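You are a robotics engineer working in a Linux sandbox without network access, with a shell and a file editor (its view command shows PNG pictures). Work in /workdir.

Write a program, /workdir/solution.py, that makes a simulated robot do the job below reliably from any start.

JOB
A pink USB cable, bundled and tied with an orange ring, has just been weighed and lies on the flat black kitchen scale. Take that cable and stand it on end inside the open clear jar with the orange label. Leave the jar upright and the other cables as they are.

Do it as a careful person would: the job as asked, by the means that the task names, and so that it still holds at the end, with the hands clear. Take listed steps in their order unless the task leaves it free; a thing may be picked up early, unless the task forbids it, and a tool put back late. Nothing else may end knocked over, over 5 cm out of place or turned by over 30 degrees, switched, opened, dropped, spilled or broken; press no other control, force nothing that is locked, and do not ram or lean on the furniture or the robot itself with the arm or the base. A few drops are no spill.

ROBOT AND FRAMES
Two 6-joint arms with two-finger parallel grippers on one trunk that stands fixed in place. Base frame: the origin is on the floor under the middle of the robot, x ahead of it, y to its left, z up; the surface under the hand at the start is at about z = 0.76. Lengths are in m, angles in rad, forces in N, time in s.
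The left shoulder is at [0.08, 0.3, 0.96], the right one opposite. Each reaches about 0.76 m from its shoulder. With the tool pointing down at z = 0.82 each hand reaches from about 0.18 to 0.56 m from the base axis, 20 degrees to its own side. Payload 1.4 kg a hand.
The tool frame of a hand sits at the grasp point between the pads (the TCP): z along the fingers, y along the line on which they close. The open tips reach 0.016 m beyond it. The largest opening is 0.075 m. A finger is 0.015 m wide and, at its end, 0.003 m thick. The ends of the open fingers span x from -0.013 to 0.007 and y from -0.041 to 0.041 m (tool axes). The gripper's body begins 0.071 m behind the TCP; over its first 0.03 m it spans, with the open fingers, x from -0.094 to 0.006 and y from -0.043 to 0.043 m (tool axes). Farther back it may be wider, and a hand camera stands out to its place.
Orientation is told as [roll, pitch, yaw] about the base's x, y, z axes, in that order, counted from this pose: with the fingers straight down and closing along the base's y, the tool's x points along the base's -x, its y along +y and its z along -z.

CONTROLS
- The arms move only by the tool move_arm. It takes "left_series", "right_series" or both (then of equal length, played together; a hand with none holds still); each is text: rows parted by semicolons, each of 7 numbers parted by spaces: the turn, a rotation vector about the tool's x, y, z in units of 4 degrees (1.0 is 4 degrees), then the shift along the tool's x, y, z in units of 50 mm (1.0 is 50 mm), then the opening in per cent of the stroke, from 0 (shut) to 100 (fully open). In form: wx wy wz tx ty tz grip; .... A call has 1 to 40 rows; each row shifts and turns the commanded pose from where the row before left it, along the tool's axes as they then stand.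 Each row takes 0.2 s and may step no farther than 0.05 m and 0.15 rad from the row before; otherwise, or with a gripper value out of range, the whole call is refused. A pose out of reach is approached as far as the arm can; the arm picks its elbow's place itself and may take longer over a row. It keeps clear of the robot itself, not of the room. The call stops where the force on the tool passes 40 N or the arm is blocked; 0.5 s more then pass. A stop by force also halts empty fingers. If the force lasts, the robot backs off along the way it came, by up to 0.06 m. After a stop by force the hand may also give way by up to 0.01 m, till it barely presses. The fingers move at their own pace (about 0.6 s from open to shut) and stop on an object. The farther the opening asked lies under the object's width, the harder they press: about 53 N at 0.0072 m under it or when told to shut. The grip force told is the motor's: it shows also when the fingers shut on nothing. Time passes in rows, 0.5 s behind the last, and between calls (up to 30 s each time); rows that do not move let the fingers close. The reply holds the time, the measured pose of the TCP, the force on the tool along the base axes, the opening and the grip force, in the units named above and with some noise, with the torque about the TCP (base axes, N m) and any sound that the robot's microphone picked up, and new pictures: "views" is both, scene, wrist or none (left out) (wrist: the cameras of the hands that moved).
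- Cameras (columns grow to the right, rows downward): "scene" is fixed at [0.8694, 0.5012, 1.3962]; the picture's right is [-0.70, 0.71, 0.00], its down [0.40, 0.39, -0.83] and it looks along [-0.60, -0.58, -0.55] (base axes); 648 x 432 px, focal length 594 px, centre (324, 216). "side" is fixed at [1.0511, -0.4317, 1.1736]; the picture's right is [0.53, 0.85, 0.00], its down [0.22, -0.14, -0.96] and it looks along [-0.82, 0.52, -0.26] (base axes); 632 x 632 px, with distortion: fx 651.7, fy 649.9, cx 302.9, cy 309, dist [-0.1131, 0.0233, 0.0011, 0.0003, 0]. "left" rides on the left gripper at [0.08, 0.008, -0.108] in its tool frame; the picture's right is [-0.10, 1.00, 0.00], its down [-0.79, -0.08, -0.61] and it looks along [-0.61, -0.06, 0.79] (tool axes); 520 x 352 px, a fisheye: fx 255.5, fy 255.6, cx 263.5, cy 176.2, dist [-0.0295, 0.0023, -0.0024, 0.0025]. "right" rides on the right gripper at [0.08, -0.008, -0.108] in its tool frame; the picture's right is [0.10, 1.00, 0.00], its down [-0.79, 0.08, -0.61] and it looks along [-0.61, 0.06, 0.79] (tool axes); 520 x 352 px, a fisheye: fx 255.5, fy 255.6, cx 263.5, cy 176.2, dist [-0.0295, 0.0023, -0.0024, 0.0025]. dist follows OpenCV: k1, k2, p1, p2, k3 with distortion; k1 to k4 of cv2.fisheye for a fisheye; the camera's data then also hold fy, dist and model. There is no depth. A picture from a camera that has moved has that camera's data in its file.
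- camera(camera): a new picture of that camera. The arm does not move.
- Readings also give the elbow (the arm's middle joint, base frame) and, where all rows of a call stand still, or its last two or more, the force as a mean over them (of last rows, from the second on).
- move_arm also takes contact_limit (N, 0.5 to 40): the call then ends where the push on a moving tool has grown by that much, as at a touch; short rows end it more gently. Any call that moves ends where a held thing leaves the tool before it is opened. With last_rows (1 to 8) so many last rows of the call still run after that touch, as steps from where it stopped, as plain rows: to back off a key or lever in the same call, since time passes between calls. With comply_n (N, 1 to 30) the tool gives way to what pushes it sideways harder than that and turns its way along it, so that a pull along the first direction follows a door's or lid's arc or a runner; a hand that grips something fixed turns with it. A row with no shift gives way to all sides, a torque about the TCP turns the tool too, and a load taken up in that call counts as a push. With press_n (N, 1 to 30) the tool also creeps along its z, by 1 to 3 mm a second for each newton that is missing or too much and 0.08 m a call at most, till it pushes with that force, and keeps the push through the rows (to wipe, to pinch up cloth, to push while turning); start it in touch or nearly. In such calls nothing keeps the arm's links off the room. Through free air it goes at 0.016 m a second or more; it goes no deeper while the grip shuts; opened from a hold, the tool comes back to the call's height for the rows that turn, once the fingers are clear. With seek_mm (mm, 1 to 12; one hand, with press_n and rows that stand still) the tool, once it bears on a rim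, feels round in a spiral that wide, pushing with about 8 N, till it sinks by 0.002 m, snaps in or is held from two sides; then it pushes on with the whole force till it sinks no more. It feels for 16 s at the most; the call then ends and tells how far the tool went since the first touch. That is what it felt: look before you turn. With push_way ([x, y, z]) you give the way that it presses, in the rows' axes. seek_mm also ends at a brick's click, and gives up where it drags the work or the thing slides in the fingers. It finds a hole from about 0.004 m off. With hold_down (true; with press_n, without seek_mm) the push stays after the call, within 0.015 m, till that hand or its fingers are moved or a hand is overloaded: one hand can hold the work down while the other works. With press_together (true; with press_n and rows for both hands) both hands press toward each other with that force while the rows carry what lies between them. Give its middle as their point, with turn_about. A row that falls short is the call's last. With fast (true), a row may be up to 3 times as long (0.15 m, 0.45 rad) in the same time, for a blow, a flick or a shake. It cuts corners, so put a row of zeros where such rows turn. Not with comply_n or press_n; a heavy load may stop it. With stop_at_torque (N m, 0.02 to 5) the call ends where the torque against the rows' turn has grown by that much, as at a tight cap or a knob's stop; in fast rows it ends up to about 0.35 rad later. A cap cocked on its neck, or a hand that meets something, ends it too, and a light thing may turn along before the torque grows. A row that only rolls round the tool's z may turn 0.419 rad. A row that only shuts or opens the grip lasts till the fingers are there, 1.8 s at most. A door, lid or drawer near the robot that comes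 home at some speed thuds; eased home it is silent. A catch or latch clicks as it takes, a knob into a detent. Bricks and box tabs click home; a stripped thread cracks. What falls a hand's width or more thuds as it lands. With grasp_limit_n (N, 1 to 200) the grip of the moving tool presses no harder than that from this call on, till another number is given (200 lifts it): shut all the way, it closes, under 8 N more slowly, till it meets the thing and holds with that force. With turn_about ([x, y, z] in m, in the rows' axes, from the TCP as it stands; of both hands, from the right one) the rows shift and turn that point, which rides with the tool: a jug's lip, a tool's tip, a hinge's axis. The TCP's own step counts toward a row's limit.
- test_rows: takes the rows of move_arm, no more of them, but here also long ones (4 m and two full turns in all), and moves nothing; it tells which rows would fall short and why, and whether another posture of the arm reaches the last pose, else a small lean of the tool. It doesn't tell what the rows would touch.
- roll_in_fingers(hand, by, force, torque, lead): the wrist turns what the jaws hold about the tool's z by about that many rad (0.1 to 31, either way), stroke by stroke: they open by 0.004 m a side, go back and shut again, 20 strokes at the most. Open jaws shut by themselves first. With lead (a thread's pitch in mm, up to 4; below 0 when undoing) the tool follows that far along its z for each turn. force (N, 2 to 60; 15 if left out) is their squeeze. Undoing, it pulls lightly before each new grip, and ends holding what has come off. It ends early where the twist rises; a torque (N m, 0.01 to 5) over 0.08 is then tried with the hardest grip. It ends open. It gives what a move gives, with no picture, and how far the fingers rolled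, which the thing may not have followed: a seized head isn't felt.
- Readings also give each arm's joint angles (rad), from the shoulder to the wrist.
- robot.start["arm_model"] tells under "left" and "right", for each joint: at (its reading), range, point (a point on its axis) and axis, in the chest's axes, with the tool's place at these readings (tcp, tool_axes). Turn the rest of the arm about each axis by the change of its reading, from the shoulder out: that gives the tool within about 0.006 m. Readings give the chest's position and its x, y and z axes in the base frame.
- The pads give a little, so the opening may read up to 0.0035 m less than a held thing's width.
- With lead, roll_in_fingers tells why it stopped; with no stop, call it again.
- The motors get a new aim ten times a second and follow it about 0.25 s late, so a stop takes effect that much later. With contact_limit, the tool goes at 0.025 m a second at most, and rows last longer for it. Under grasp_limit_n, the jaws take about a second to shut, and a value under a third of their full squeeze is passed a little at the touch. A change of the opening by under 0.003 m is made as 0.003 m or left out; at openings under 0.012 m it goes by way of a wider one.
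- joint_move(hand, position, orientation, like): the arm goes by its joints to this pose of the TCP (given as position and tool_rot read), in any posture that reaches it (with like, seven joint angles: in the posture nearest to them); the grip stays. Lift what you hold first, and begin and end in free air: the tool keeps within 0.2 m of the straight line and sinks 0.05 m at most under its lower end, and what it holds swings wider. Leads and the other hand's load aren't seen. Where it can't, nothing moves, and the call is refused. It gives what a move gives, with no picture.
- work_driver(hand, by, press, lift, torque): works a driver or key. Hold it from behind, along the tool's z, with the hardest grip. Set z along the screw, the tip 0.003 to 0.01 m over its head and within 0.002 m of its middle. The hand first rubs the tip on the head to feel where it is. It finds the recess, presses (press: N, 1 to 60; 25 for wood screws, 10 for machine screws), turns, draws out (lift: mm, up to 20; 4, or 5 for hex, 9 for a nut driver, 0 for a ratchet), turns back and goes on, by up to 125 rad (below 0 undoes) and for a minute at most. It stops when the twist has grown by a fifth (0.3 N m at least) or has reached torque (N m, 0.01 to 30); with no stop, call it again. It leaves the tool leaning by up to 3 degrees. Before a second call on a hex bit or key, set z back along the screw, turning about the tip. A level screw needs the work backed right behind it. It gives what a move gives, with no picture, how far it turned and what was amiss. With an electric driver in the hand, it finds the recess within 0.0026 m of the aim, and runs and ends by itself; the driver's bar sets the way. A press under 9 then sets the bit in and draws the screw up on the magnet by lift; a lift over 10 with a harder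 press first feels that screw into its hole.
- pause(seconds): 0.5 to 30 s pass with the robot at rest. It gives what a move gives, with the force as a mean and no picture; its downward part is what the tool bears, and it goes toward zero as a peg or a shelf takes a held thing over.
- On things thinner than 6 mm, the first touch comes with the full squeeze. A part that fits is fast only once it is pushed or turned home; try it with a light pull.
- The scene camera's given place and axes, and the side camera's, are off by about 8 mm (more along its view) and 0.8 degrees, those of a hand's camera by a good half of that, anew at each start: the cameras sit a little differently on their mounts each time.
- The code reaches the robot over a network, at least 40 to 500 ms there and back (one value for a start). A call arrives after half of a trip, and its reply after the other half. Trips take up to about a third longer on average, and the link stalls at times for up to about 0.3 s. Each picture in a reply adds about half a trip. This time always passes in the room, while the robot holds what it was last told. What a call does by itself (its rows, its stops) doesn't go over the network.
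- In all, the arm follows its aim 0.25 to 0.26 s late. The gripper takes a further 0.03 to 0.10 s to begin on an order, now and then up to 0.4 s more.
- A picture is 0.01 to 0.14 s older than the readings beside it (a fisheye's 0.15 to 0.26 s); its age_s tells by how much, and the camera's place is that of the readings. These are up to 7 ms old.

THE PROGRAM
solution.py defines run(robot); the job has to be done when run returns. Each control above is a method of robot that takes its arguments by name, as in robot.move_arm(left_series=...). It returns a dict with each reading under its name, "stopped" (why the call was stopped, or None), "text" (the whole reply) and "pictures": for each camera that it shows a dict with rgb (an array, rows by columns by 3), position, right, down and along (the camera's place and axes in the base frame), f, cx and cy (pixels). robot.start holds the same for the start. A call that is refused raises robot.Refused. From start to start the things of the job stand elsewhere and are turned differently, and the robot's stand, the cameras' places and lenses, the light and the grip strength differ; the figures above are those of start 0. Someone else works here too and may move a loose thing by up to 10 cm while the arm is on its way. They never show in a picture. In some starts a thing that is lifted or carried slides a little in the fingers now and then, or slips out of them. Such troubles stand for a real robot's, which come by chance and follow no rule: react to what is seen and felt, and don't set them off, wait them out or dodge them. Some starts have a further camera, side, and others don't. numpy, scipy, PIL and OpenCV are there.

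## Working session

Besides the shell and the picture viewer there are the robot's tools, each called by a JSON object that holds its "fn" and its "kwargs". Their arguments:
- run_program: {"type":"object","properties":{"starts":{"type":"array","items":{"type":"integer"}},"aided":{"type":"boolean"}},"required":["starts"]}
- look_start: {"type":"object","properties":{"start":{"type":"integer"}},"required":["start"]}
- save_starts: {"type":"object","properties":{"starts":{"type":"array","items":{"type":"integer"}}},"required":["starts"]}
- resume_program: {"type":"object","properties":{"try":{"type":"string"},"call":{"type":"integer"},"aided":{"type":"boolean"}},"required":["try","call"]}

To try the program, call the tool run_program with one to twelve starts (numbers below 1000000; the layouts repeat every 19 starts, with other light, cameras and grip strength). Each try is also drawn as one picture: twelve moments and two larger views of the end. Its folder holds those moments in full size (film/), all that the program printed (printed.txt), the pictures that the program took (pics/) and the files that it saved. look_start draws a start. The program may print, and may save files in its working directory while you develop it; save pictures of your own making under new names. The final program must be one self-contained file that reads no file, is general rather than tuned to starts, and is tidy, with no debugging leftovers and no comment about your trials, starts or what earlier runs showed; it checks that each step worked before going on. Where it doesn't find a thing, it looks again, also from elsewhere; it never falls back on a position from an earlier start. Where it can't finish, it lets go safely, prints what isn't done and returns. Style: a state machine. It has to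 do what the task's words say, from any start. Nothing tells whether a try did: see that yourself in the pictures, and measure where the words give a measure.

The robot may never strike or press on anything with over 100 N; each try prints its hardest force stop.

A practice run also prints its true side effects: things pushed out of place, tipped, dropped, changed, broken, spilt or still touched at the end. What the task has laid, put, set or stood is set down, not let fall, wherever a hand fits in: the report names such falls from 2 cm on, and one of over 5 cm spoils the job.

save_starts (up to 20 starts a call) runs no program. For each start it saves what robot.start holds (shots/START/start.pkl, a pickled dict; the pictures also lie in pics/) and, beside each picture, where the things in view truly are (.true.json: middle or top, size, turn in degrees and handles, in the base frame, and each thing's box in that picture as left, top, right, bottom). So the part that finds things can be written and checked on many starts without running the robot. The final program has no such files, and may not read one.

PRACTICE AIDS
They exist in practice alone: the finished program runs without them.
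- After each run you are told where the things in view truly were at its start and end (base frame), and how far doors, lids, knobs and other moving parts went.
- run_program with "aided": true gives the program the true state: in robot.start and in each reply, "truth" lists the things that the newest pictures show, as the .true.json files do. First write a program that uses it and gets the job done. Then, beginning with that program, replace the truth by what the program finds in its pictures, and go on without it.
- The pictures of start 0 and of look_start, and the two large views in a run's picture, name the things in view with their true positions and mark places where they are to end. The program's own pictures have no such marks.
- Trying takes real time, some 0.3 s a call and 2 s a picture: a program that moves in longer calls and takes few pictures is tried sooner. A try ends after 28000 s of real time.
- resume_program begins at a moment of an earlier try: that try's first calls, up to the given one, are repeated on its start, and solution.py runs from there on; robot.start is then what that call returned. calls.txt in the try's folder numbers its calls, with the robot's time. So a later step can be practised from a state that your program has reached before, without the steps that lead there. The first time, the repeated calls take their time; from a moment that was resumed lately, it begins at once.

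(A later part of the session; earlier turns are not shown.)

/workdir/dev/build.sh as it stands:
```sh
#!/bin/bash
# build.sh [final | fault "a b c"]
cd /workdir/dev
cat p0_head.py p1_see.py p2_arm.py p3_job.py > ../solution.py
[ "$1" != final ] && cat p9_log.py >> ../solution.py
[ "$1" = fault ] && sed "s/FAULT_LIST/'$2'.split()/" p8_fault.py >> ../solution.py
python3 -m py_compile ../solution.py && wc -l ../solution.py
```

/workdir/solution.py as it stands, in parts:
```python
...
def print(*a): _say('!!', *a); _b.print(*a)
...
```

{"fn": "run_program", "kwargs": {"starts": [25,27,28,29,30,31,32,33,35,36,38,39], "aided": true}}

```text
start 25: the program ran to its end; ended at 120 s after 81 calls; force stops 0; side effects: none; picture: runs/020_start25/film.png
truly, at the start (base frame, m): pink tied USB cable middle [0.517, -0.149, 0.785], turned -90.0 degrees; clear cable jar middle [0.529, 0.198, 0.828], turned -89.0 degrees; kitchen scale tare button middle [0.414, -0.205, 0.779], slid to -0.0 (shut 0.0, open 0.002); kitchen scale middle [0.5, -0.15, 0.769], turned -90.0 degrees; copper wool tip cleaner middle [0.67, 0.143, 0.776], turned -90.0 degrees; holder jaw middle [0.704, 0.218, 0.776], slid to -0.0 (shut 0.0, open 0.03); rosin dish middle [0.711, 0.273, 0.763], turned -90.0 degrees; circuit board holder middle [0.705, 0.217, 0.769], turned -112.0 degrees; glass dipping dish middle [0.7, -0.185, 0.77], turned -90.0 degrees; green small USB plug middle [0.637, -0.084, 0.764], turned -122.0 degrees; soldering iron cord middle [0.745, -0.319, 0.768]; loose orange rubber ring middle [0.707, -0.125, 0.761]; copper wire spool middle [0.759, 0.364, 0.775], turned -90.0 degrees; green wide USB plug middle [0.641, -0.005, 0.763], turned 114.0 degrees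; green untied USB cable middle [0.689, -0.05, 0.764]; paste pot lid middle [0.801, 0.266, 0.784], turned -90.0 degrees
truly, at the end (base frame, m): pink tied USB cable middle [0.547, 0.194, 0.821], turned 167.0 degrees; clear cable jar middle [0.53, 0.198, 0.828], turned -89.0 degrees; kitchen scale tare button middle [0.414, -0.205, 0.779], slid to -0.0 (shut 0.0, open 0.002); kitchen scale middle [0.5, -0.15, 0.769], turned -90.0 degrees; copper wool tip cleaner middle [0.67, 0.143, 0.776], turned -90.0 degrees; green small USB plug middle [0.637, -0.084, 0.764], turned -122.0 degrees; holder jaw middle [0.704, 0.218, 0.776], slid to -0.0 (shut 0.0, open 0.03); circuit board holder middle [0.705, 0.217, 0.769], turned -112.0 degrees; glass dipping dish middle [0.7, -0.185, 0.77], turned -90.0 degrees; rosin dish middle [0.711, 0.273, 0.763], turned -90.0 degrees
truly, parts that move: kitchen scale tare button slides from 0 (shut) to 2 (open) mm: -0 at the start, -0 to -0 on the way, -0 at the end; holder jaw slides from 0 (shut) to 30 (open) mm: -0 at the start, -0 to -0 on the way, -0 at the end; lamp shade turns from -25 (shut) to 35 (open) degrees: -0 at the start, -0 to -0 on the way, -0 at the end
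FAULT loop-28 True
Done: the cable stands in the jar.

start 27: the program ran to its end; ended at 97 s after 70 calls; force stops 0; side effects: none; picture: runs/020_start27/film.png
truly, at the start (base frame, m): pink tied USB cable middle [0.517, -0.149, 0.785], turned -90.0 degrees; clear cable jar middle [0.46, 0.197, 0.828], turned -113.0 degrees; kitchen scale tare button middle [0.414, -0.205, 0.779], slid to -0.0 (shut 0.0, open 0.002); kitchen scale middle [0.5, -0.15, 0.769], turned -90.0 degrees; copper wool tip cleaner middle [0.67, 0.143, 0.776], turned -90.0 degrees; holder jaw middle [0.704, 0.218, 0.776], slid to -0.0 (shut 0.0, open 0.03); circuit board holder middle [0.705, 0.217, 0.769], turned -112.0 degrees; rosin dish middle [0.711, 0.273, 0.763], turned -90.0 degrees; glass dipping dish middle [0.7, -0.185, 0.77], turned -90.0 degrees; green small USB plug middle [0.637, -0.084, 0.764], turned -122.0 degrees; soldering iron cord middle [0.745, -0.319, 0.768]; copper wire spool middle [0.759, 0.364, 0.775], turned -90.0 degrees; green wide USB plug middle [0.641, -0.005, 0.763], turned 114.0 degrees; green untied USB cable middle [0.689, -0.05, 0.764]; blue small USB plug middle [0.754, -0.125, 0.764], turned -112.0 degrees; paste pot lid middle [0.801, 0.266, 0.784], turned -90.0 degrees
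truly, at the end (base frame, m): pink tied USB cable middle [0.481, 0.19, 0.821], turned 167.0 degrees; clear cable jar middle [0.46, 0.197, 0.828], turned -113.0 degrees; kitchen scale tare button middle [0.414, -0.205, 0.779], slid to -0.0 (shut 0.0, open 0.002); kitchen scale middle [0.5, -0.15, 0.769], turned -90.0 degrees; copper wool tip cleaner middle [0.67, 0.143, 0.776], turned -90.0 degrees; green small USB plug middle [0.637, -0.084, 0.764], turned -122.0 degrees; holder jaw middle [0.704, 0.218, 0.776], slid to -0.0 (shut 0.0, open 0.03); glass dipping dish middle [0.7, -0.185, 0.77], turned -90.0 degrees; circuit board holder middle [0.705, 0.217, 0.769], turned -112.0 degrees; rosin dish middle [0.711, 0.273, 0.763], turned -90.0 degrees
truly, parts that move: kitchen scale tare button slides from 0 (shut) to 2 (open) mm: -0 at the start, -0 to -0 on the way, -0 at the end; holder jaw slides from 0 (shut) to 30 (open) mm: -0 at the start, -0 to -0 on the way, -0 at the end; lamp shade turns from -25 (shut) to 35 (open) degrees: -0 at the start, -0 to -0 on the way, -0 at the end
FAULT loop-28 True
Done: the cable stands in the jar.

start 28: the program ran to its end; ended at 170 s after 120 calls; force stops 0; side effects: none; picture: runs/020_start28/film.png
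truly, at the start (base frame, m): pink tied USB cable middle [0.567, -0.149, 0.785], turned -90.0 degrees; clear cable jar middle [0.562, 0.04, 0.828], turned 65.0 degrees; kitchen scale tare button middle [0.464, -0.205, 0.779], slid to -0.0 (shut 0.0, open 0.002); kitchen scale middle [0.55, -0.15, 0.769], turned -90.0 degrees; copper wool tip cleaner middle [0.72, 0.143, 0.776], turned -90.0 degrees; holder jaw middle [0.754, 0.218, 0.776], slid to -0.0 (shut 0.0, open 0.03); circuit board holder middle [0.755, 0.217, 0.769], turned -112.0 degrees; green small USB plug middle [0.687, -0.084, 0.764], turned -122.0 degrees; rosin dish middle [0.761, 0.273, 0.763], turned -90.0 degrees; glass dipping dish middle [0.75, -0.185, 0.77], turned -90.0 degrees; soldering iron cord middle [0.795, -0.319, 0.768]; loose orange rubber ring middle [0.757, -0.125, 0.761]; copper wire spool middle [0.809, 0.364, 0.775], turned -90.0 degrees; green wide USB plug middle [0.691, -0.005, 0.763], turned 114.0 degrees; green untied USB cable middle [0.739, -0.05, 0.764]
truly, at the end (base frame, m): pink tied USB cable middle [0.551, 0.045, 0.819], turned -29.0 degrees; clear cable jar middle [0.562, 0.04, 0.828], turned 64.0 degrees; kitchen scale tare button middle [0.465, -0.205, 0.779], slid to -0.0 (shut 0.0, open 0.002); kitchen scale middle [0.551, -0.15, 0.769], turned -90.0 degrees
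truly, parts that move: kitchen scale tare button slides from 0 (shut) to 2 (open) mm: -0 at the start, -0 to -0 on the way, -0 at the end; holder jaw slides from 0 (shut) to 30 (open) mm: -0 at the start, -0 to -0 on the way, -0 at the end
FAULT drop_taken True
CARRY: the cable has slipped out of the left hand
Done: the cable stands in the jar.

start 29: the program ran to its end; ended at 204 s after 127 calls; force stops 0; side effects: none; picture: runs/020_start29/film.png
truly, at the start (base frame, m): pink tied USB cable middle [0.567, -0.149, 0.785], turned -90.0 degrees; clear cable jar middle [0.527, 0.22, 0.828], turned -173.0 degrees; kitchen scale tare button middle [0.464, -0.205, 0.779], slid to -0.0 (shut 0.0, open 0.002); kitchen scale middle [0.55, -0.15, 0.769], turned -90.0 degrees; copper wool tip cleaner middle [0.72, 0.143, 0.776], turned -90.0 degrees; green small USB plug middle [0.687, -0.084, 0.764], turned -122.0 degrees; holder jaw middle [0.754, 0.218, 0.776], slid to -0.0 (shut 0.0, open 0.03); circuit board holder middle [0.755, 0.217, 0.769], turned -112.0 degrees; rosin dish middle [0.761, 0.273, 0.763], turned -90.0 degrees; glass dipping dish middle [0.75, -0.185, 0.77], turned -90.0 degrees; soldering iron cord middle [0.795, -0.319, 0.768]; loose orange rubber ring middle [0.757, -0.125, 0.761]; green wide USB plug middle [0.691, -0.005, 0.763], turned 114.0 degrees; copper wire spool middle [0.809, 0.364, 0.775], turned -90.0 degrees; green untied USB cable middle [0.739, -0.05, 0.764]
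truly, at the end (base frame, m): pink tied USB cable middle [0.511, 0.222, 0.821], turned -8.0 degrees; clear cable jar middle [0.527, 0.22, 0.828], turned -173.0 degrees; kitchen scale tare button middle [0.464, -0.205, 0.779], slid to -0.0 (shut 0.0, open 0.002); kitchen scale middle [0.55, -0.15, 0.769], turned -90.0 degrees
truly, parts that move: kitchen scale tare button slides from 0 (shut) to 2 (open) mm: -0 at the start, -0 to -0 on the way, -0 at the end; holder jaw slides from 0 (shut) to 30 (open) mm: -0 at the start, -0 to -0 on the way, -0 at the end; lamp shade turns from -25 (shut) to 35 (open) degrees: -0 at the start, -0 to -0 on the way, -0 at the end
FAULT drop_way True
CARRY: the cable has slipped out of the left hand
Done: the cable stands in the jar.

start 30: the program ran to its end; ended at 204 s after 119 calls; force stops 0; side effects: none; picture: runs/020_start30/film.png
truly, at the start (base frame, m): pink tied USB cable middle [0.567, -0.099, 0.785], turned -90.0 degrees; clear cable jar middle [0.554, 0.16, 0.828], turned 104.0 degrees; kitchen scale tare button middle [0.464, -0.155, 0.779], slid to -0.0 (shut 0.0, open 0.002); kitchen scale middle [0.55, -0.1, 0.769], turned -90.0 degrees; copper wool tip cleaner middle [0.72, 0.193, 0.776], turned -90.0 degrees; holder jaw middle [0.754, 0.268, 0.776], slid to -0.0 (shut 0.0, open 0.03); circuit board holder middle [0.755, 0.267, 0.769], turned -112.0 degrees; rosin dish middle [0.761, 0.323, 0.763], turned -90.0 degrees; glass dipping dish middle [0.75, -0.135, 0.77], turned -90.0 degrees; green wide USB plug middle [0.691, 0.045, 0.763], turned 114.0 degrees; green small USB plug middle [0.687, -0.034, 0.764], turned -122.0 degrees; soldering iron cord middle [0.795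, -0.269, 0.768]; loose orange rubber ring middle [0.757, -0.075, 0.761]; copper wire spool middle [0.809, 0.414, 0.775], turned -90.0 degrees
truly, at the end (base frame, m): pink tied USB cable middle [0.538, 0.163, 0.82], turned -17.0 degrees; clear cable jar middle [0.554, 0.16, 0.828], turned 104.0 degrees; kitchen scale tare button middle [0.464, -0.155, 0.779], slid to -0.0 (shut 0.0, open 0.002); kitchen scale middle [0.55, -0.1, 0.769], turned -90.0 degrees
truly, parts that move: kitchen scale tare button slides from 0 (shut) to 2 (open) mm: -0 at the start, -0 to -0 on the way, -0 at the end; holder jaw slides from 0 (shut) to 30 (open) mm: -0 at the start, -0 to -0 on the way, -0 at the end; lamp shade turns from -25 (shut) to 35 (open) degrees: -0 at the start, -0 to -0 on the way, -0 at the end
FAULT drop_meet True
TAKE_OVER: the taking hand does not see the cable
Done: the cable stands in the jar.

start 31: the program ran to its end; ended at 93 s after 64 calls; force stops 0; side effects: none; picture: runs/020_start31/film.png
truly, at the start (base frame, m): pink tied USB cable middle [0.517, -0.149, 0.785], turned -90.0 degrees; clear cable jar middle [0.526, 0.123, 0.828], turned 156.0 degrees; kitchen scale tare button middle [0.414, -0.205, 0.779], slid to -0.0 (shut 0.0, open 0.002); kitchen scale middle [0.5, -0.15, 0.769], turned -90.0 degrees; copper wool tip cleaner middle [0.67, 0.143, 0.776], turned -90.0 degrees; holder jaw middle [0.704, 0.218, 0.776], slid to -0.0 (shut 0.0, open 0.03); rosin dish middle [0.711, 0.273, 0.763], turned -90.0 degrees; circuit board holder middle [0.705, 0.217, 0.769], turned -112.0 degrees; glass dipping dish middle [0.7, -0.185, 0.77], turned -90.0 degrees; green small USB plug middle [0.637, -0.084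, 0.764], turned -122.0 degrees; soldering iron cord middle [0.745, -0.319, 0.768]; loose orange rubber ring middle [0.707, -0.125, 0.761]; copper wire spool middle [0.759, 0.364, 0.775], turned -90.0 degrees; green wide USB plug middle [0.641, -0.005, 0.763], turned 114.0 degrees; green untied USB cable middle [0.689, -0.05, 0.764]; blue small USB plug middle [0.754, -0.125, 0.764], turned -112.0 degrees
truly, at the end (base frame, m): pink tied USB cable middle [0.542, 0.116, 0.821], turned 163.0 degrees; clear cable jar middle [0.526, 0.123, 0.828], turned 156.0 degrees; kitchen scale tare button middle [0.414, -0.205, 0.779], slid to -0.0 (shut 0.0, open 0.002); kitchen scale middle [0.5, -0.15, 0.769], turned -90.0 degrees; green small USB plug middle [0.637, -0.084, 0.764], turned -122.0 degrees; copper wool tip cleaner middle [0.67, 0.143, 0.776], turned -90.0 degrees; glass dipping dish middle [0.7, -0.185, 0.77], turned -90.0 degrees; holder jaw middle [0.704, 0.218, 0.776], slid to -0.0 (shut 0.0, open 0.03); circuit board holder middle [0.705, 0.217, 0.769], turned -112.0 degrees; rosin dish middle [0.711, 0.273, 0.763], turned -90.0 degrees
truly, parts that move: kitchen scale tare button slides from 0 (shut) to 2 (open) mm: -0 at the start, -0 to -0 on the way, -0 at the end; holder jaw slides from 0 (shut) to 30 (open) mm: -0 at the start, -0 to -0 on the way, -0 at the end; lamp shade turns from -25 (shut) to 35 (open) degrees: -0 at the start, -0 to -0 on the way, -0 at the end
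FAULT drop_over True
LOWER: the cable has slipped out of the left hand
Done: the cable stands in the jar.

start 32: the program ran to its end; ended at 186 s after 130 calls; force stops 0; side effects: none; picture: runs/020_start32/film.png
truly, at the start (base frame, m): pink tied USB cable middle [0.517, -0.099, 0.785], turned -90.0 degrees; clear cable jar middle [0.487, 0.202, 0.828], turned 149.0 degrees; kitchen scale tare button middle [0.414, -0.155, 0.779], slid to -0.0 (shut 0.0, open 0.002); kitchen scale middle [0.5, -0.1, 0.769], turned -90.0 degrees; copper wool tip cleaner middle [0.67, 0.193, 0.776], turned -90.0 degrees; holder jaw middle [0.704, 0.268, 0.776], slid to -0.0 (shut 0.0, open 0.03); circuit board holder middle [0.705, 0.267, 0.769], turned -112.0 degrees; rosin dish middle [0.711, 0.323, 0.763], turned -90.0 degrees; glass dipping dish middle [0.7, -0.135, 0.77], turned -90.0 degrees; soldering iron cord middle [0.745, -0.269, 0.768]; green wide USB plug middle [0.641, 0.045, 0.763], turned 114.0 degrees; green small USB plug middle [0.637, -0.034, 0.764], turned -122.0 degrees; copper wire spool middle [0.759, 0.414, 0.775], turned -90.0 degrees; loose orange rubber ring middle [0.707, -0.075, 0.761]; paste pot lid middle [0.801, 0.316, 0.784], turned -90.0 degrees; green solder spool middle [0.793, 0.26, 0.775], turned -110.0 degrees
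truly, at the end (base frame, m): pink tied USB cable middle [0.47, 0.205, 0.821], turned -17.0 degrees; clear cable jar middle [0.487, 0.202, 0.828], turned 148.0 degrees; kitchen scale tare button middle [0.414, -0.155, 0.779], slid to -0.0 (shut 0.0, open 0.002); kitchen scale middle [0.5, -0.1, 0.769], turned -90.0 degrees; copper wool tip cleaner middle [0.67, 0.193, 0.776], turned -90.0 degrees; holder jaw middle [0.704, 0.268, 0.776], slid to -0.0 (shut 0.0, open 0.03); circuit board holder middle [0.705, 0.267, 0.769], turned -112.0 degrees; rosin dish middle [0.711, 0.323, 0.763], turned -90.0 degrees; glass dipping dish middle [0.7, -0.135, 0.77], turned -90.0 degrees; green small USB plug middle [0.637, -0.034, 0.764], turned -122.0 degrees
truly, parts that move: kitchen scale tare button slides from 0 (shut) to 2 (open) mm: -0 at the start, -0 to -0 on the way, -0 at the end; holder jaw slides from 0 (shut) to 30 (open) mm: -0 at the start, -0 to -0 on the way, -0 at the end; lamp shade turns from -25 (shut) to 35 (open) degrees: -0 at the start, -0 to -0 on the way, -0 at the end
FAULT drop_way True
CARRY: the cable has slipped out of the left hand
Done: the cable stands in the jar.

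start 33: the program ran to its end; ended at 166 s after 119 calls; force stops 0; side effects: none; picture: runs/020_start33/film.png
truly, at the start (base frame, m): pink tied USB cable middle [0.567, -0.149, 0.785], turned -90.0 degrees; clear cable jar middle [0.492, 0.204, 0.828], turned -59.0 degrees; kitchen scale tare button middle [0.464, -0.205, 0.779], slid to -0.0 (shut 0.0, open 0.002); kitchen scale middle [0.55, -0.15, 0.769], turned -90.0 degrees; copper wool tip cleaner middle [0.72, 0.143, 0.776], turned -90.0 degrees; holder jaw middle [0.754, 0.218, 0.776], slid to -0.0 (shut 0.0, open 0.03); circuit board holder middle [0.755, 0.217, 0.769], turned -112.0 degrees; green small USB plug middle [0.687, -0.084, 0.764], turned -122.0 degrees; rosin dish middle [0.761, 0.273, 0.763], turned -90.0 degrees; glass dipping dish middle [0.75, -0.185, 0.77], turned -90.0 degrees; soldering iron cord middle [0.795, -0.319, 0.768]; loose orange rubber ring middle [0.757, -0.125, 0.761]; copper wire spool middle [0.809, 0.364, 0.775], turned -90.0 degrees; green wide USB plug middle [0.691, -0.005, 0.763], turned 114.0 degrees; green untied USB cable middle [0.739, -0.05, 0.764]
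truly, at the end (base frame, m): pink tied USB cable middle [0.509, 0.203, 0.82], turned -12.0 degrees; clear cable jar middle [0.493, 0.204, 0.828], turned -59.0 degrees; kitchen scale tare button middle [0.464, -0.205, 0.779], slid to -0.0 (shut 0.0, open 0.002); kitchen scale middle [0.55, -0.15, 0.769], turned -90.0 degrees
truly, parts that move: kitchen scale tare button slides from 0 (shut) to 2 (open) mm: -0 at the start, -0 to -0 on the way, -0 at the end; holder jaw slides from 0 (shut) to 30 (open) mm: -0 at the start, -0 to -0 on the way, -0 at the end; lamp shade turns from -25 (shut) to 35 (open) degrees: -0 at the start, -0 to -0 on the way, -0 at the end
FAULT drop_taken True
CARRY: the cable has slipped out of the left hand
Done: the cable stands in the jar.

start 35: the program ran to its end; ended at 169 s after 118 calls; force stops 0; side effects: none; picture: runs/020_start35/film.png
truly, at the start (base frame, m): pink tied USB cable middle [0.517, -0.149, 0.785], turned -90.0 degrees; clear cable jar middle [0.426, 0.137, 0.828], turned -122.0 degrees; kitchen scale tare button middle [0.414, -0.205, 0.779], slid to -0.0 (shut 0.0, open 0.002); kitchen scale middle [0.5, -0.15, 0.769], turned -90.0 degrees; copper wool tip cleaner middle [0.67, 0.143, 0.776], turned -90.0 degrees; holder jaw middle [0.704, 0.218, 0.776], slid to -0.0 (shut 0.0, open 0.03); rosin dish middle [0.711, 0.273, 0.763], turned -90.0 degrees; circuit board holder middle [0.705, 0.217, 0.769], turned -112.0 degrees; glass dipping dish middle [0.7, -0.185, 0.77], turned -90.0 degrees; green small USB plug middle [0.637, -0.084, 0.764], turned -122.0 degrees; soldering iron cord middle [0.745, -0.319, 0.768]; copper wire spool middle [0.759, 0.364, 0.775], turned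 -90.0 degrees; green wide USB plug middle [0.641, -0.005, 0.763], turned 114.0 degrees; green untied USB cable middle [0.689, -0.05, 0.764]; paste pot lid middle [0.801, 0.266, 0.784], turned -90.0 degrees; blue small USB plug middle [0.754, -0.125, 0.764], turned -112.0 degrees
truly, at the end (base frame, m): pink tied USB cable middle [0.439, 0.154, 0.82], turned 48.0 degrees; clear cable jar middle [0.426, 0.138, 0.828], turned -122.0 degrees; kitchen scale tare button middle [0.414, -0.205, 0.779], slid to -0.0 (shut 0.0, open 0.002); kitchen scale middle [0.5, -0.15, 0.769], turned -90.0 degrees; copper wool tip cleaner middle [0.67, 0.143, 0.776], turned -90.0 degrees; holder jaw middle [0.704, 0.218, 0.776], slid to -0.0 (shut 0.0, open 0.03); green small USB plug middle [0.637, -0.084, 0.764], turned -122.0 degrees; circuit board holder middle [0.705, 0.217, 0.769], turned -112.0 degrees; rosin dish middle [0.711, 0.273, 0.763], turned -90.0 degrees; glass dipping dish middle [0.7, -0.185, 0.77], turned -90.0 degrees
truly, parts that move: kitchen scale tare button slides from 0 (shut) to 2 (open) mm: -0 at the start, -0 to -0 on the way, -0 at the end; holder jaw slides from 0 (shut) to 30 (open) mm: -0 at the start, -0 to -0 on the way, -0 at the end; straight tweezers leaf turns from 0 (shut) to 3 (open) degrees: -0 at the start, -0 to -0 on the way, -0 at the end
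FAULT drop_left True
CARRY: the cable has slipped out of the left hand
Done: the cable stands in the jar.

start 36: the program ran to its end; ended at 177 s after 118 calls; force stops 0; side effects: none; picture: runs/020_start36/film.png
truly, at the start (base frame, m): pink tied USB cable middle [0.467, -0.199, 0.785], turned -90.0 degrees; clear cable jar middle [0.449, 0.021, 0.828], turned 70.0 degrees; kitchen scale tare button middle [0.364, -0.255, 0.779], slid to -0.0 (shut 0.0, open 0.002); kitchen scale middle [0.45, -0.2, 0.769], turned -90.0 degrees; green small USB plug middle [0.587, -0.134, 0.764], turned -122.0 degrees; glass dipping dish middle [0.65, -0.235, 0.77], turned -90.0 degrees; rosin dish middle [0.661, 0.223, 0.763], turned -90.0 degrees; holder jaw middle [0.654, 0.168, 0.776], slid to -0.0 (shut 0.0, open 0.03); circuit board holder middle [0.655, 0.167, 0.769], turned -112.0 degrees; loose orange rubber ring middle [0.657, -0.175, 0.761]; copper wool tip cleaner middle [0.62, 0.093, 0.776], turned -90.0 degrees; soldering iron cord middle [0.695, -0.369, 0.768]; copper wire spool middle [0.709, 0.314, 0.775], turned -90.0 degrees; green wide USB plug middle [0.591, -0.055, 0.763], turned 114.0 degrees; green untied USB cable middle [0.639, -0.1, 0.764]; blue small USB plug middle [0.704, -0.175, 0.764], turned -112.0 degrees
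truly, at the end (base frame, m): pink tied USB cable middle [0.466, 0.033, 0.821], turned -145.0 degrees; clear cable jar middle [0.449, 0.021, 0.828], turned 70.0 degrees; kitchen scale tare button middle [0.364, -0.255, 0.779], slid to -0.0 (shut 0.0, open 0.002); kitchen scale middle [0.45, -0.2, 0.769], turned -90.0 degrees; green small USB plug middle [0.587, -0.134, 0.764], turned -122.0 degrees; glass dipping dish middle [0.65, -0.235, 0.77], turned -90.0 degrees; holder jaw middle [0.654, 0.168, 0.776], slid to -0.0 (shut 0.0, open 0.03); copper wool tip cleaner middle [0.62, 0.093, 0.776], turned -90.0 degrees; circuit board holder middle [0.655, 0.167, 0.769], turned -112.0 degrees; loose orange rubber ring middle [0.657, -0.175, 0.761]; green wide USB plug middle [0.591, -0.055, 0.763], turned 114.0 degrees; green untied USB cable middle [0.639, -0.1, 0.764]; copper wire spool middle [0.709, 0.314, 0.775], turned -90.0 degrees; soldering iron cord middle [0.695, -0.369, 0.768]; blue small USB plug middle [0.704, -0.175, 0.764], turned -112.0 degrees
truly, parts that move: kitchen scale tare button slides from 0 (shut) to 2 (open) mm: -0 at the start, -0 to -0 on the way, -0 at the end; holder jaw slides from 0 (shut) to 30 (open) mm: -0 at the start, -0 to -0 on the way, -0 at the end
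FAULT drop_way True
CARRY: the cable has slipped out of the left hand
Done: the cable stands in the jar.

start 38: the program ran to its end; ended at 447 s after 264 calls; force stops 0; side effects: none; picture: runs/020_start38/film.png
truly, at the start (base frame, m): pink tied USB cable middle [0.517, -0.149, 0.785], turned -90.0 degrees; clear cable jar middle [0.534, 0.206, 0.828], turned -128.0 degrees; kitchen scale tare button middle [0.414, -0.205, 0.779], slid to -0.0 (shut 0.0, open 0.002); kitchen scale middle [0.5, -0.15, 0.769], turned -90.0 degrees; copper wool tip cleaner middle [0.67, 0.143, 0.776], turned -90.0 degrees; holder jaw middle [0.704, 0.218, 0.776], slid to -0.0 (shut 0.0, open 0.03); rosin dish middle [0.711, 0.273, 0.763], turned -90.0 degrees; circuit board holder middle [0.705, 0.217, 0.769], turned -112.0 degrees; glass dipping dish middle [0.7, -0.185, 0.77], turned -90.0 degrees; green small USB plug middle [0.637, -0.084, 0.764], turned -122.0 degrees; soldering iron cord middle [0.745, -0.319, 0.768]; loose orange rubber ring middle [0.707, -0.125, 0.761]; copper wire spool middle [0.759, 0.364, 0.775], turned -90.0 degrees; green wide USB plug middle [0.641, -0.005, 0.763], turned 114.0 degrees; green untied USB cable middle [0.689, -0.05, 0.764]; paste pot lid middle [0.801, 0.266, 0.784], turned -90.0 degrees
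truly, at the end (base frame, m): pink tied USB cable middle [0.554, 0.203, 0.821], turned 171.0 degrees; clear cable jar middle [0.534, 0.206, 0.828], turned -128.0 degrees; kitchen scale tare button middle [0.414, -0.205, 0.779], slid to -0.0 (shut 0.0, open 0.002); kitchen scale middle [0.5, -0.15, 0.769], turned -90.0 degrees; copper wool tip cleaner middle [0.67, 0.143, 0.776], turned -90.0 degrees; holder jaw middle [0.704, 0.218, 0.776], slid to -0.0 (shut 0.0, open 0.03); circuit board holder middle [0.705, 0.217, 0.769], turned -112.0 degrees; green small USB plug middle [0.637, -0.084, 0.764], turned -122.0 degrees; rosin dish middle [0.711, 0.273, 0.763], turned -90.0 degrees; glass dipping dish middle [0.7, -0.185, 0.77], turned -90.0 degrees
truly, parts that move: kitchen scale tare button slides from 0 (shut) to 2 (open) mm: -0 at the start, -0 to -0 on the way, -0 at the end; holder jaw slides from 0 (shut) to 30 (open) mm: -0 at the start, -0 to -0 on the way, -0 at the end; lamp shade turns from -25 (shut) to 35 (open) degrees: -0 at the start, -0 to -0 on the way, -0 at the end
FAULT fresh_end True
CARRY: injected
TAKE_OVER: the fingers did not shut on the cable's end
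TAKE_OVER: the fingers did not shut on the cable's end
TAKE_OVER: the fingers did not shut on the cable's end
TAKE_OVER: the fingers did not shut on the cable's end
Done: the cable stands in the jar.

start 39: the program ran to its end; ended at 86 s after 55 calls; force stops 0; side effects: none; picture: runs/020_start39/film.png
truly, at the start (base frame, m): pink tied USB cable middle [0.517, -0.149, 0.785], turned -90.0 degrees; clear cable jar middle [0.464, 0.081, 0.828], turned -144.0 degrees; kitchen scale tare button middle [0.414, -0.205, 0.779], slid to -0.0 (shut 0.0, open 0.002); kitchen scale middle [0.5, -0.15, 0.769], turned -90.0 degrees; copper wool tip cleaner middle [0.67, 0.143, 0.776], turned -90.0 degrees; holder jaw middle [0.704, 0.218, 0.776], slid to -0.0 (shut 0.0, open 0.03); circuit board holder middle [0.705, 0.217, 0.769], turned -112.0 degrees; rosin dish middle [0.711, 0.273, 0.763], turned -90.0 degrees; glass dipping dish middle [0.7, -0.185, 0.77], turned -90.0 degrees; green small USB plug middle [0.637, -0.084, 0.764], turned -122.0 degrees; soldering iron cord middle [0.745, -0.319, 0.768]; loose orange rubber ring middle [0.707, -0.125, 0.761]; copper wire spool middle [0.759, 0.364, 0.775], turned -90.0 degrees; green wide USB plug middle [0.641, -0.005, 0.763], turned 114.0 degrees; green untied USB cable middle [0.689, -0.05, 0.764]; paste pot lid middle [0.801, 0.266, 0.784], turned -90.0 degrees
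truly, at the end (base frame, m): pink tied USB cable middle [0.478, 0.096, 0.821], turned -121.0 degrees; clear cable jar middle [0.464, 0.081, 0.828], turned -143.0 degrees; kitchen scale tare button middle [0.414, -0.205, 0.779], slid to -0.0 (shut 0.0, open 0.002); kitchen scale middle [0.5, -0.15, 0.769], turned -90.0 degrees; copper wool tip cleaner middle [0.67, 0.143, 0.776], turned -90.0 degrees; holder jaw middle [0.704, 0.218, 0.776], slid to -0.0 (shut 0.0, open 0.03); green small USB plug middle [0.637, -0.084, 0.764], turned -122.0 degrees; circuit board holder middle [0.705, 0.217, 0.769], turned -112.0 degrees; rosin dish middle [0.711, 0.273, 0.763], turned -90.0 degrees; glass dipping dish middle [0.7, -0.185, 0.77], turned -90.0 degrees
truly, parts that move: kitchen scale tare button slides from 0 (shut) to 2 (open) mm: -0 at the start, -0 to -0 on the way, -0 at the end; holder jaw slides from 0 (shut) to 30 (open) mm: -0 at the start, -0 to -0 on the way, -0 at the end
FAULT drop_over True
LOWER: the cable has slipped out of the left hand
Done: the cable stands in the jar.
```

```bash
cd /workdir/dev && python3 an.py 020 | cut -c1-200; sed -n '/== lay_back/,$p' ../runs/020_start38/trace.txt | grep -v "find_jar\|scene\| side\|lying\|glide" | cut -c1-150 | head -75
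```

```text
020_start25 cmove [0 0 0] jmove [1 0] gaps 0.0301 0.0124 moved 6,16,1,0,4,0,0 held [20 -3 34] 27d jar>=0.57 lc [[1.05]] sh [0.98] FAULT loop-28 True
020_start27 cmove [0 0 0] jmove [0 0] gaps 0.0312 0.0125 moved 3,18,4,2,6,1,0 held [22  4 34] 31d jar>=0.51 lc [[1.06]] sh [0.85] FAULT loop-28 True
020_start28 cmove [ 9 37  0] jmove [0 0] gaps 0.023 0.0125 0.0195 0.0125 moved 3,10,1,1,3,2,4,1,1,2,0,0 held [19  3 37] 24d jar>=0.54 lc [[1.06], [1.05]] sh [0.05, 0.98] FAULT drop_taken True; CARRY: 
020_start29 cmove [  3 151 -18] jmove [0 0] gaps 0.0197 0.0127 0.023 0.0126 moved 3,41,15,2,2,2,19,3,1,1,0,0 held [15  2 36] 24d jar>=0.69 lc [[1.06], [1.04]] sh [0.04, 0.8] FAULT drop_way True; CARRY
020_start30 cmove [-23 138  -9] jmove [0 0] gaps 0.0204 0.0265 0.0129 moved 4,None,None,2,19,4,3,1,1,0 held [19  1 37] 24d jar>=0.54 lc [[1.04], [0.85]] sh [0.86] FAULT drop_meet True; TAKE_OVER: the 
020_start31 cmove [0 0 0] jmove [0 0] gaps 0.0203 0.0125 moved 7,14,2,1,1,1,0 held [20  0 37] 24d jar>=0.58 lc [[1.07]] sh [1.0] FAULT drop_over True; LOWER: the cable has slipped out of the left hand
020_start32 cmove [-61  16   0] jmove [0 0] gaps 0.0194 0.0129 0.0201 0.0141 moved 7,14,1,0,2,6,14,2,1,2,0,0 held [18 -2 38] 24d jar>=0.58 lc [[1.06], [1.07]] sh [0.04, 0.85] FAULT drop_way True; CARR
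020_start33 cmove [-6  7  0] jmove [1 0] gaps 0.0197 0.0124 0.0197 0.0124 moved 4,25,3,2,3,5,25,1,4,5,1,1 held [19 -1 41] 22d jar>=0.58 lc [[1.06], [1.07]] sh [0.05, 0.93] FAULT drop_taken True; CARRY
020_start35 cmove [-46 486 -18] jmove [0 1] gaps 0.0234 0.0125 0.0199 0.0125 moved 4,11,3,1,3,5,18,4,3,7,2,0 held [27  5 32] 35d jar>=0.43 lc [[1.07], [1.05]] sh [0.0, 0.97] FAULT drop_left True; CARR
020_start36 cmove [-175   84  -19] jmove [0 0] gaps 0.0211 0.0125 0.0202 0.0125 moved 9,6,3,1,3,4,26,1,3,6,0,1 held [20 -6 36] 30d jar>=0.54 lc [[1.07], [1.06]] sh [0.07, 0.83] FAULT drop_way True; CA
020_start38 cmove [ 0  0 10] jmove [0 0] gaps 0.0198 0.0127 0.0125 0.0218 0.0229 0.0239 0.0252 0.0125 0.0125 moved 2,16,0,0,2,8,29,3,1,1,32,2,1,1,27,3,1,2,32,2,1,5,35,3,1,5,1,1 held [21  4 38] 25d jar
020_start39 cmove [0 0 0] jmove [0 0] gaps 0.0218 0.0126 moved 3,8,3,1,2,1,1 held [17  2 38] 24d jar>=0.59 lc [[1.07]] sh [0.89] FAULT drop_over True; LOWER: the cable has slipped out of the left hand
== lay_back t=74.1
   l sweep 7.4s [ 0.493 -0.154  0.883] err [ 2  2 -3] 1d gap 0.0125 q [ 58  56  70  -8 145  24]
   l feel_down 9.6s [ 0.5   -0.16   0.854] (0.15,) went [  7  -6 -30] F [-2.23, 3.25, 5.01] gap 0.0125
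   l grip 1.7s [ 0.498 -0.158  0.847] (0.0325,) went [-2  2 -7] F [-0.86, 1.35, 2.78] gap 0.0325
== survey t=94.0
   l sweep 4.7s [0.373 0.271 1.04 ] err [3 1 0] 2d gap 0.0325 q [ -1 -11 105  54  72 -25]
  #20 left cable ([0.53, -0.148, 0.795], -5.0, [0.773, 0.816]) jar ([0.534, 0.206, 0.828], 0)
  #21 right cable ([0.53, -0.148, 0.795], -5.0, [0.773, 0.816]) jar ([0.534, 0.206, 0.828], 0)
== reach t=101.9
   r sweep 6.4s [ 0.504 -0.156  0.873] err [1 0 5] 1d gap 0.0749 q [15 48 61 62 89 21]
  #22 right cable ([0.53, -0.148, 0.795], -5.0, [0.773, 0.816]) jar ([0.534, 0.206, 0.828], 0)
     sight_cable#22: [ 0.531 -0.15   0.795] moved [-11  -1  11] tool [-14   2  82] ax [ 0.989  0.007 -0.15 ]
== grasp t=108.3
  #24 right cable ([0.53, -0.148, 0.795], -5.0, [0.773, 0.816]) jar ([0.534, 0.206, 0.828], 0)
     sight_cable#24: [ 0.529 -0.151  0.799] moved [-3  0  4] tool [10  2 38] ax [ 0.945 -0.009 -0.328]
   r feel_down 7.0s [ 0.523 -0.149  0.792] (0.05,) went [  0   1 -34] F [-0.49, -0.21, 4.48] gap 0.0551
  #25 right cable ([0.53, -0.148, 0.795], -5.0, [0.773, 0.816]) jar ([0.534, 0.206, 0.828], 0)
     sight_cable#25: [ 0.526 -0.149  0.8  ] moved [-2  1  0] tool [-6  0 -6] ax [ 0.935 -0.004 -0.353]
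   r feel_down 6.0s [ 0.548 -0.151  0.792] (0.05,) went [  2   1 -13] F [1.91, 1.2, 4.52] gap 0.0551
  #26 right cable ([0.53, -0.148, 0.795], -5.0, [0.773, 0.816]) jar ([0.534, 0.206, 0.828], 0)
     sight_cable#26: [ 0.534 -0.151  0.798] moved [-18  -2  13] tool [ 12  -2 -10] ax [ 0.946  0.004 -0.323]
   r grip 1.6s [ 0.548 -0.154  0.792] (0.034,) went [-1 -3 -1] F [3.16, 0.88, 3.0] gap 0.0341
   r feel_down 2.2s [ 0.547 -0.154  0.792] (0.025,) went [0 0 0] F [2.64, 0.95, 4.1] gap 0.0341
   r grip 1.6s [ 0.549 -0.154  0.792] (0.0,) went [1 1 0] F [0.96, 0.33, 2.01] gap 0.0125
== present t=145.6
   r sweep 7.3s [ 0.484 -0.097  0.941] err [1 4 2] 1d gap 0.0125 q [ 10  24 134 -62  32 -35]
  #28 right cable ([0.477, -0.106, 0.94], 117.0, [0.885, 0.995]) jar ([0.534, 0.206, 0.828], 0)
     sight_cable#28: [ 0.486 -0.09   0.933] moved [-1  0 -9] tool [6 5 8] ax [-0.957 -0.029  0.29 ]
   l sweep 4.9s [ 0.464 -0.002  1.018] err [-5  3  1] 1d gap 0.0655 q [ 28  23  79  43  49 -81]
== take_over t=157.8
  #29 left cable ([0.477, -0.106, 0.94], 117.0, [0.885, 0.995]) jar ([0.534, 0.206, 0.828], 0)
     sight_cable#29: [ 0.485 -0.107  0.956] moved [ -1 -17  23] tool [ -6  16 118] ax [-0.374 -0.089 -0.923]
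  #30 left cable ([0.477, -0.107, 0.94], 117.0, [0.885, 0.995]) jar ([0.534, 0.206, 0.828], 0)
     sight_cable#30: [ 0.485 -0.11   0.958] moved [-1 -3  2] tool [14  0 91] ax [-0.413 -0.006 -0.911]
  #31 left cable ([0.477, -0.107, 0.94], 117.0, [0.885, 0.995]) jar ([0.534, 0.206, 0.828], 0)
     sight_cable#31: [ 0.484 -0.111  0.957] moved [ 0 -1 -1] tool [15  1 66] ax [-0.405 -0.007 -0.914]
   l grip 6.2s [ 0.469 -0.087  0.984] (0.0,) went [-3  1 -3] F [-1.53, 1.52, 0.93] gap 0.0218
!! TAKE_OVER: the fingers did not shut on the cable's end
== recover t=175.5
   l grip 1.6s [ 0.473 -0.089  0.987] (0.041800000000000004,) went [ 3 -2  4] F [-0.6, 0.54, 0.7] gap 0.0419
== survey t=179.5
   l sweep 4.3s [0.374 0.269 1.044] err [ 5 -1  4] 2d gap 0.0419 q [  0 -10 103  55  72 -26]
  #34 left cable ([0.478, -0.108, 0.942], 118.0, [0.888, 0.997]) jar ([0.534, 0.206, 0.828], 0)
  #35 right cable ([0.478, -0.108, 0.942], 118.0, [0.888, 0.997]) jar ([0.534, 0.206, 0.828], 0)
== present t=183.8
   r sweep 5.9s [ 0.483 -0.075  0.957] err [-2 -3 -3] 1d gap 0.0125 q [ 12  24 132 -63  30 -39]
  #37 right cable ([0.478, -0.086, 0.957], 126.0, [0.905, 1.009]) jar ([0.534, 0.206, 0.828], 0)
     sight_cable#37: [ 0.485 -0.069  0.949] moved [ 0 -1  0] tool [7 5 7] ax [-0.951 -0.009  0.31 ]
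   l sweep 4.6s [0.448 0.024 1.026] err [-4  7 -1] 1d gap 0.0647 q [ 27  11  96  30  53 -78]
== take_over t=194.3
  #38 left cable ([0.478, -0.086, 0.957], 126.0, [0.905, 1.009]) jar ([0.534, 0.206, 0.828], 0)
     sight_cable#38: [ 0.484 -0.086  0.977] moved [ -2 -17  27] tool [-12  19 118] ax [-0.371 -0.079 -0.925]
  #39 left cable ([0.478, -0.086, 0.957], 126.0, [0.905, 1.009]) jar ([0.534, 0.206, 0.828], 0)
     sight_cable#39: [ 0.484 -0.089  0.978] moved [ 0 -3  1] tool [15  2 90] ax [-0.417 -0.001 -0.909]
  #40 left cable ([0.478, -0.086, 0.958], 127.0, [0.906, 1.009]) jar ([0.534, 0.206, 0.828], 0)
     sight_cable#40: [ 0.483 -0.09   0.977] moved [-1 -1  0] tool [15 -2 66] ax [-0.409  0.004 -0.912]
   l grip 6.1s [ 0.463 -0.066  1.001] (0.0,) went [-2  0 -3] F [-2.19, 2.31, 0.18] gap 0.0229
!! TAKE_OVER: the fingers did not shut on the cable's end
== recover t=210.2
   l grip 1.7s [ 0.465 -0.067  1.003] (0.0429,) went [ 2 -1  2] F [-0.61, 0.8, 0.64] gap 0.0429
== survey t=214.3
   l sweep 4.2s [0.371 0.272 1.043] err [1 2 3] 1d gap 0.0429 q [ -1 -10 103  56  72 -27]
  #43 left cable ([0.48, -0.086, 0.96], 127.0, [0.908, 1.012]) jar ([0.534, 0.206, 0.828], 0)
  #44 right cable ([0.48, -0.086, 0.96], 127.0, [0.908, 1.012]) jar ([0.534, 0.206, 0.828], 0)
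== present t=218.5
   r sweep 5.9s [ 0.48  -0.082  0.951] err [-3  3 -1] 1d gap 0.0125 q [ 11  24 131 -59  28 -30]
  #46 right cable ([0.472, -0.09, 0.948], 118.0, [0.891, 1.005]) jar ([0.534, 0.206, 0.828], 0)
     sight_cable#46: [ 0.481 -0.076  0.941] moved [ 0 -1 -1] tool [9 4 6] ax [-0.953 -0.022  0.304]
   l sweep 4.7s [0.463 0.014 1.024] err [-1  8 -4] 2d gap 0.0647 q [ 27  23  77  47  51 -76]
== take_over t=229.1
  #47 left cable ([0.472, -0.09, 0.949], 118.0, [0.892, 1.006]) jar ([0.534, 0.206, 0.828], 0)
     sight_cable#47: [ 0.482 -0.093  0.963] moved [  0 -16  22] tool [ -4  12 118] ax [-0.382 -0.089 -0.92 ]
  #48 left cable ([0.473, -0.09, 0.949], 118.0, [0.892, 1.006]) jar ([0.534, 0.206, 0.828], 0)
     sight_cable#48: [ 0.481 -0.095  0.966] moved [-1 -2  3] tool [13  2 88] ax [-0.422 -0.017 -0.907]
  #49 left cable ([0.473, -0.091, 0.949], 118.0, [0.892, 1.006]) jar ([0.534, 0.206, 0.828], 0)
```

```bash
cd /workdir/dev && ./build.sh final && python3 - <<'EOF'
import ast,re,collections
src=open('/workdir/solution.py').read();tree=ast.parse(src)
defs=[n.name for n in ast.walk(tree) if isinstance(n,(ast.FunctionDef,ast.ClassDef))]
defs+=[t.id for n in tree.body if isinstance(n,ast.Assign) for t in n.targets if isinstance(t,ast.Name)]
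defs+=[a.asname or a.name for n in tree.body if isinstance(n,(ast.Import,ast.ImportFrom)) for a in n.names]
print('named once:',[d for d in defs if len(re.findall(r'\b'+re.escape(d)+r'\b',src))<2])
print('long lines:',[i+1 for i,l in enumerate(src.split('\n')) if len(l)>120])
print('suspects:',re.findall(r'.*(?:truth|open\(|pickle|debug|TODO|aided|trial run|start \d).*',src))
print('prints:',re.findall(r'print\(.*',src))
EOF
sed -n 1,92p /workdir/solution.py; python3 - <<'EOF'
import random
random.seed(5)
out=[]
for lay in [4,5,6,8,12,13,15,9,10,11,7,17, 0,1,2,3,14,16,18,9,10,11,4,6]:
    out.append(random.randrange(200,52000)*19+lay)
print(out[:12]);print(out[12:])
EOF
```

```text
1157 ../solution.py
named once: ['survey', 'take_over', 'release', 'verify', 'recover']
long lines: []
suspects: []
prints: ['print(f"{state.name}: {setback}")', 'print("The cable or the jar is not to be seen.")', 'print(f"The {arm.side} hand is not put away: {setback}")', 'print("Done: the cable stands in the jar." if done else "Not done: the cable is not seen standing in the jar.")']
"""Stand the tied pink USB cable on end inside the clear jar.

The jar is deeper than the cable is long, so the cable has to hang from the
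finger tips.  One hand lifts it by its tied waist, the other takes it over by
one end, and lowers it to the jar's floor, guided by its own camera.

Poses are 4 x 4 matrices in the base frame; lengths are in m, angles in rad.
A cable's pose has its origin in the ring, x along the bundle and z across its
flat faces.  A jar's pose has its origin in the middle of the mouth, z upward.
"""
from collections import namedtuple
from enum import Enum, auto
from functools import cached_property
from itertools import cycle

import cv2
import numpy as np
from scipy.optimize import least_squares
from scipy.spatial.transform import Rotation

DEG = np.pi / 180
UP = np.array([0.0, 0.0, 1.0])

TABLE_Z = 0.76
SCALE_Z = TABLE_Z + 0.018
WORK_MIDDLE = np.array([0.5, 0.0])                      # of the part of the table that the hands reach
WORK_SPAN = np.array([0.22, 0.46])

CABLE_LENGTH = 0.117
CABLE_BREADTH = 0.034
CABLE_THICKNESS = 0.013
WAIST_BREADTH = 0.02
LOOP_OFFSET = 0.034                                     # from the ring to just short of a loop's bend

JAR_RADIUS = 0.052
JAR_HEIGHT = 0.136
JAR_DEPTH = 0.132
JAR_NECK = ((0.049, 0.0), (0.051, -0.019))              # bright circles: radius, height
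JAR_FLOOR = ((0.027, -0.132), (0.042, -0.132))
JAR_LABEL = (-0.065, -0.100)                            # heights within the label

FULL_OPENING = 0.075
EMPTY_GAP = 0.004
TIP_LENGTH = 0.016                                      # from the TCP to the finger tips
PAD_MIDDLE = -0.004                                     # along the tool's x
CAMERA_WAY = np.array([-0.61, 0.0, 0.79])               # in the tool frame
HAND_SPHERES = np.array([                               # x, y, z in the tool frame, radius
    [-0.003, -0.012, 0.0, 0.018], [-0.003, 0.012, 0.0, 0.018],
    [-0.02, -0.02, -0.035, 0.027], [-0.02, 0.02, -0.035, 0.027],
    [-0.02, -0.025, -0.075, 0.03], [-0.02, 0.025, -0.075, 0.03],
    [-0.068, -0.02, -0.078, 0.028], [-0.068, 0.02, -0.078, 0.028],
    [-0.043, 0.0, -0.12, 0.04], [-0.043, 0.0, -0.167, 0.05],
    [0.03, 0.0, -0.115, 0.015], [0.08, 0.0, -0.108, 0.022]])
FOREARM_SPHERES = 6
HAND_BODY = slice(FOREARM_SPHERES + 2, FOREARM_SPHERES + len(HAND_SPHERES))     # among an arm's spheres
LEAST_ELBOW_BEND = 24 * DEG                             # a straighter arm is hard to steer
JOINT_ROOM = 6 * DEG
SWING_ROOM = 0.035
CREEP_PER_ROW = 0.0035

LOOKOUT_Z = 1.04
LOOKOUTS = ((0.37, 0.03, 30 * DEG, 35 * DEG),           # ahead, inward, heading inward, pitch
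            (0.36, 0.10, 15 * DEG, 5 * DEG),
            (0.44, -0.04, 55 * DEG, 40 * DEG))
HOVER_HEIGHT = 0.075
PICK_TILTS = np.array([-28, -18, -8, 3, 12, 20]) * DEG
PICK_ROLLS = np.array([0, -5, 5, -10, 10, -15, 15]) * DEG
PICK_ORDER = np.array([[12, 0], [-18, 0], [12, 1], [-18, 1],        # tilt, and ring (0) or loop (1)
                       [3, 0], [-28, 0], [3, 1], [20, 0]]) * [DEG, LOOP_OFFSET]
OVERHANG_TILT = -13 * DEG                               # below it, the hand's camera overhangs one end
PICK_ROOM = 0.012                                       # least, between the arm and the jar
LEAST_PICK_GAP = 0.009
FLAT_GAP = (0.005, 0.019)                               # least and greatest, for a sound grip
ON_EDGE_GAP = 0.016                                     # a bundle this thin is pinched by its flat faces
MEETING_Z = 0.93
MEETING_LEEWAY = np.array([0.05, 0.15, 0.08])
TAKING_STANDOFFS = (0.085, 0.055, 0.03)
TAKING_SLACKS = ((0.013, 4 * DEG), (0.006, 2 * DEG), (0.004, 2 * DEG))
HOLDING_SLACKS = ((0.005, 8 * DEG), (0.012, 15 * DEG))
END_GRIP_DEPTH = 0.02                                   # from the cable's end to the TCP
LEAST_FREE_LENGTH = 0.078                               # from the TCP to the cable's foot
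HANGING_PITCHES = np.array([25, 35, 45]) * DEG          # at the first, the fingers' wedge is upright
HANGING_PITCH_RANGE = (15 * DEG, 45 * DEG)
HANGING_OFFSETS = (-0.011, 0.015)                       # of the TCP at these pitches, with the wedge centred
GREATEST_LEAN = 12 * DEG
JAR_STANDOFFS = (0.09, 0.16, 0.02)                      # for the carrying hand's first look

CABLE_SCORE = 0.65                                      # least scores that count as a find
JAR_SCORE = 0.25
STANDING_SHARE = 0.33

MOST_SETBACKS = 10
[779422, 321865, 927453, 450232, 863543, 925104, 815704, 663793, 39910, 583596, 970014, 313916]
[811889, 68363, 199103, 144764, 466749, 587876, 310839, 477916, 680875, 130769, 718451, 314266]
```

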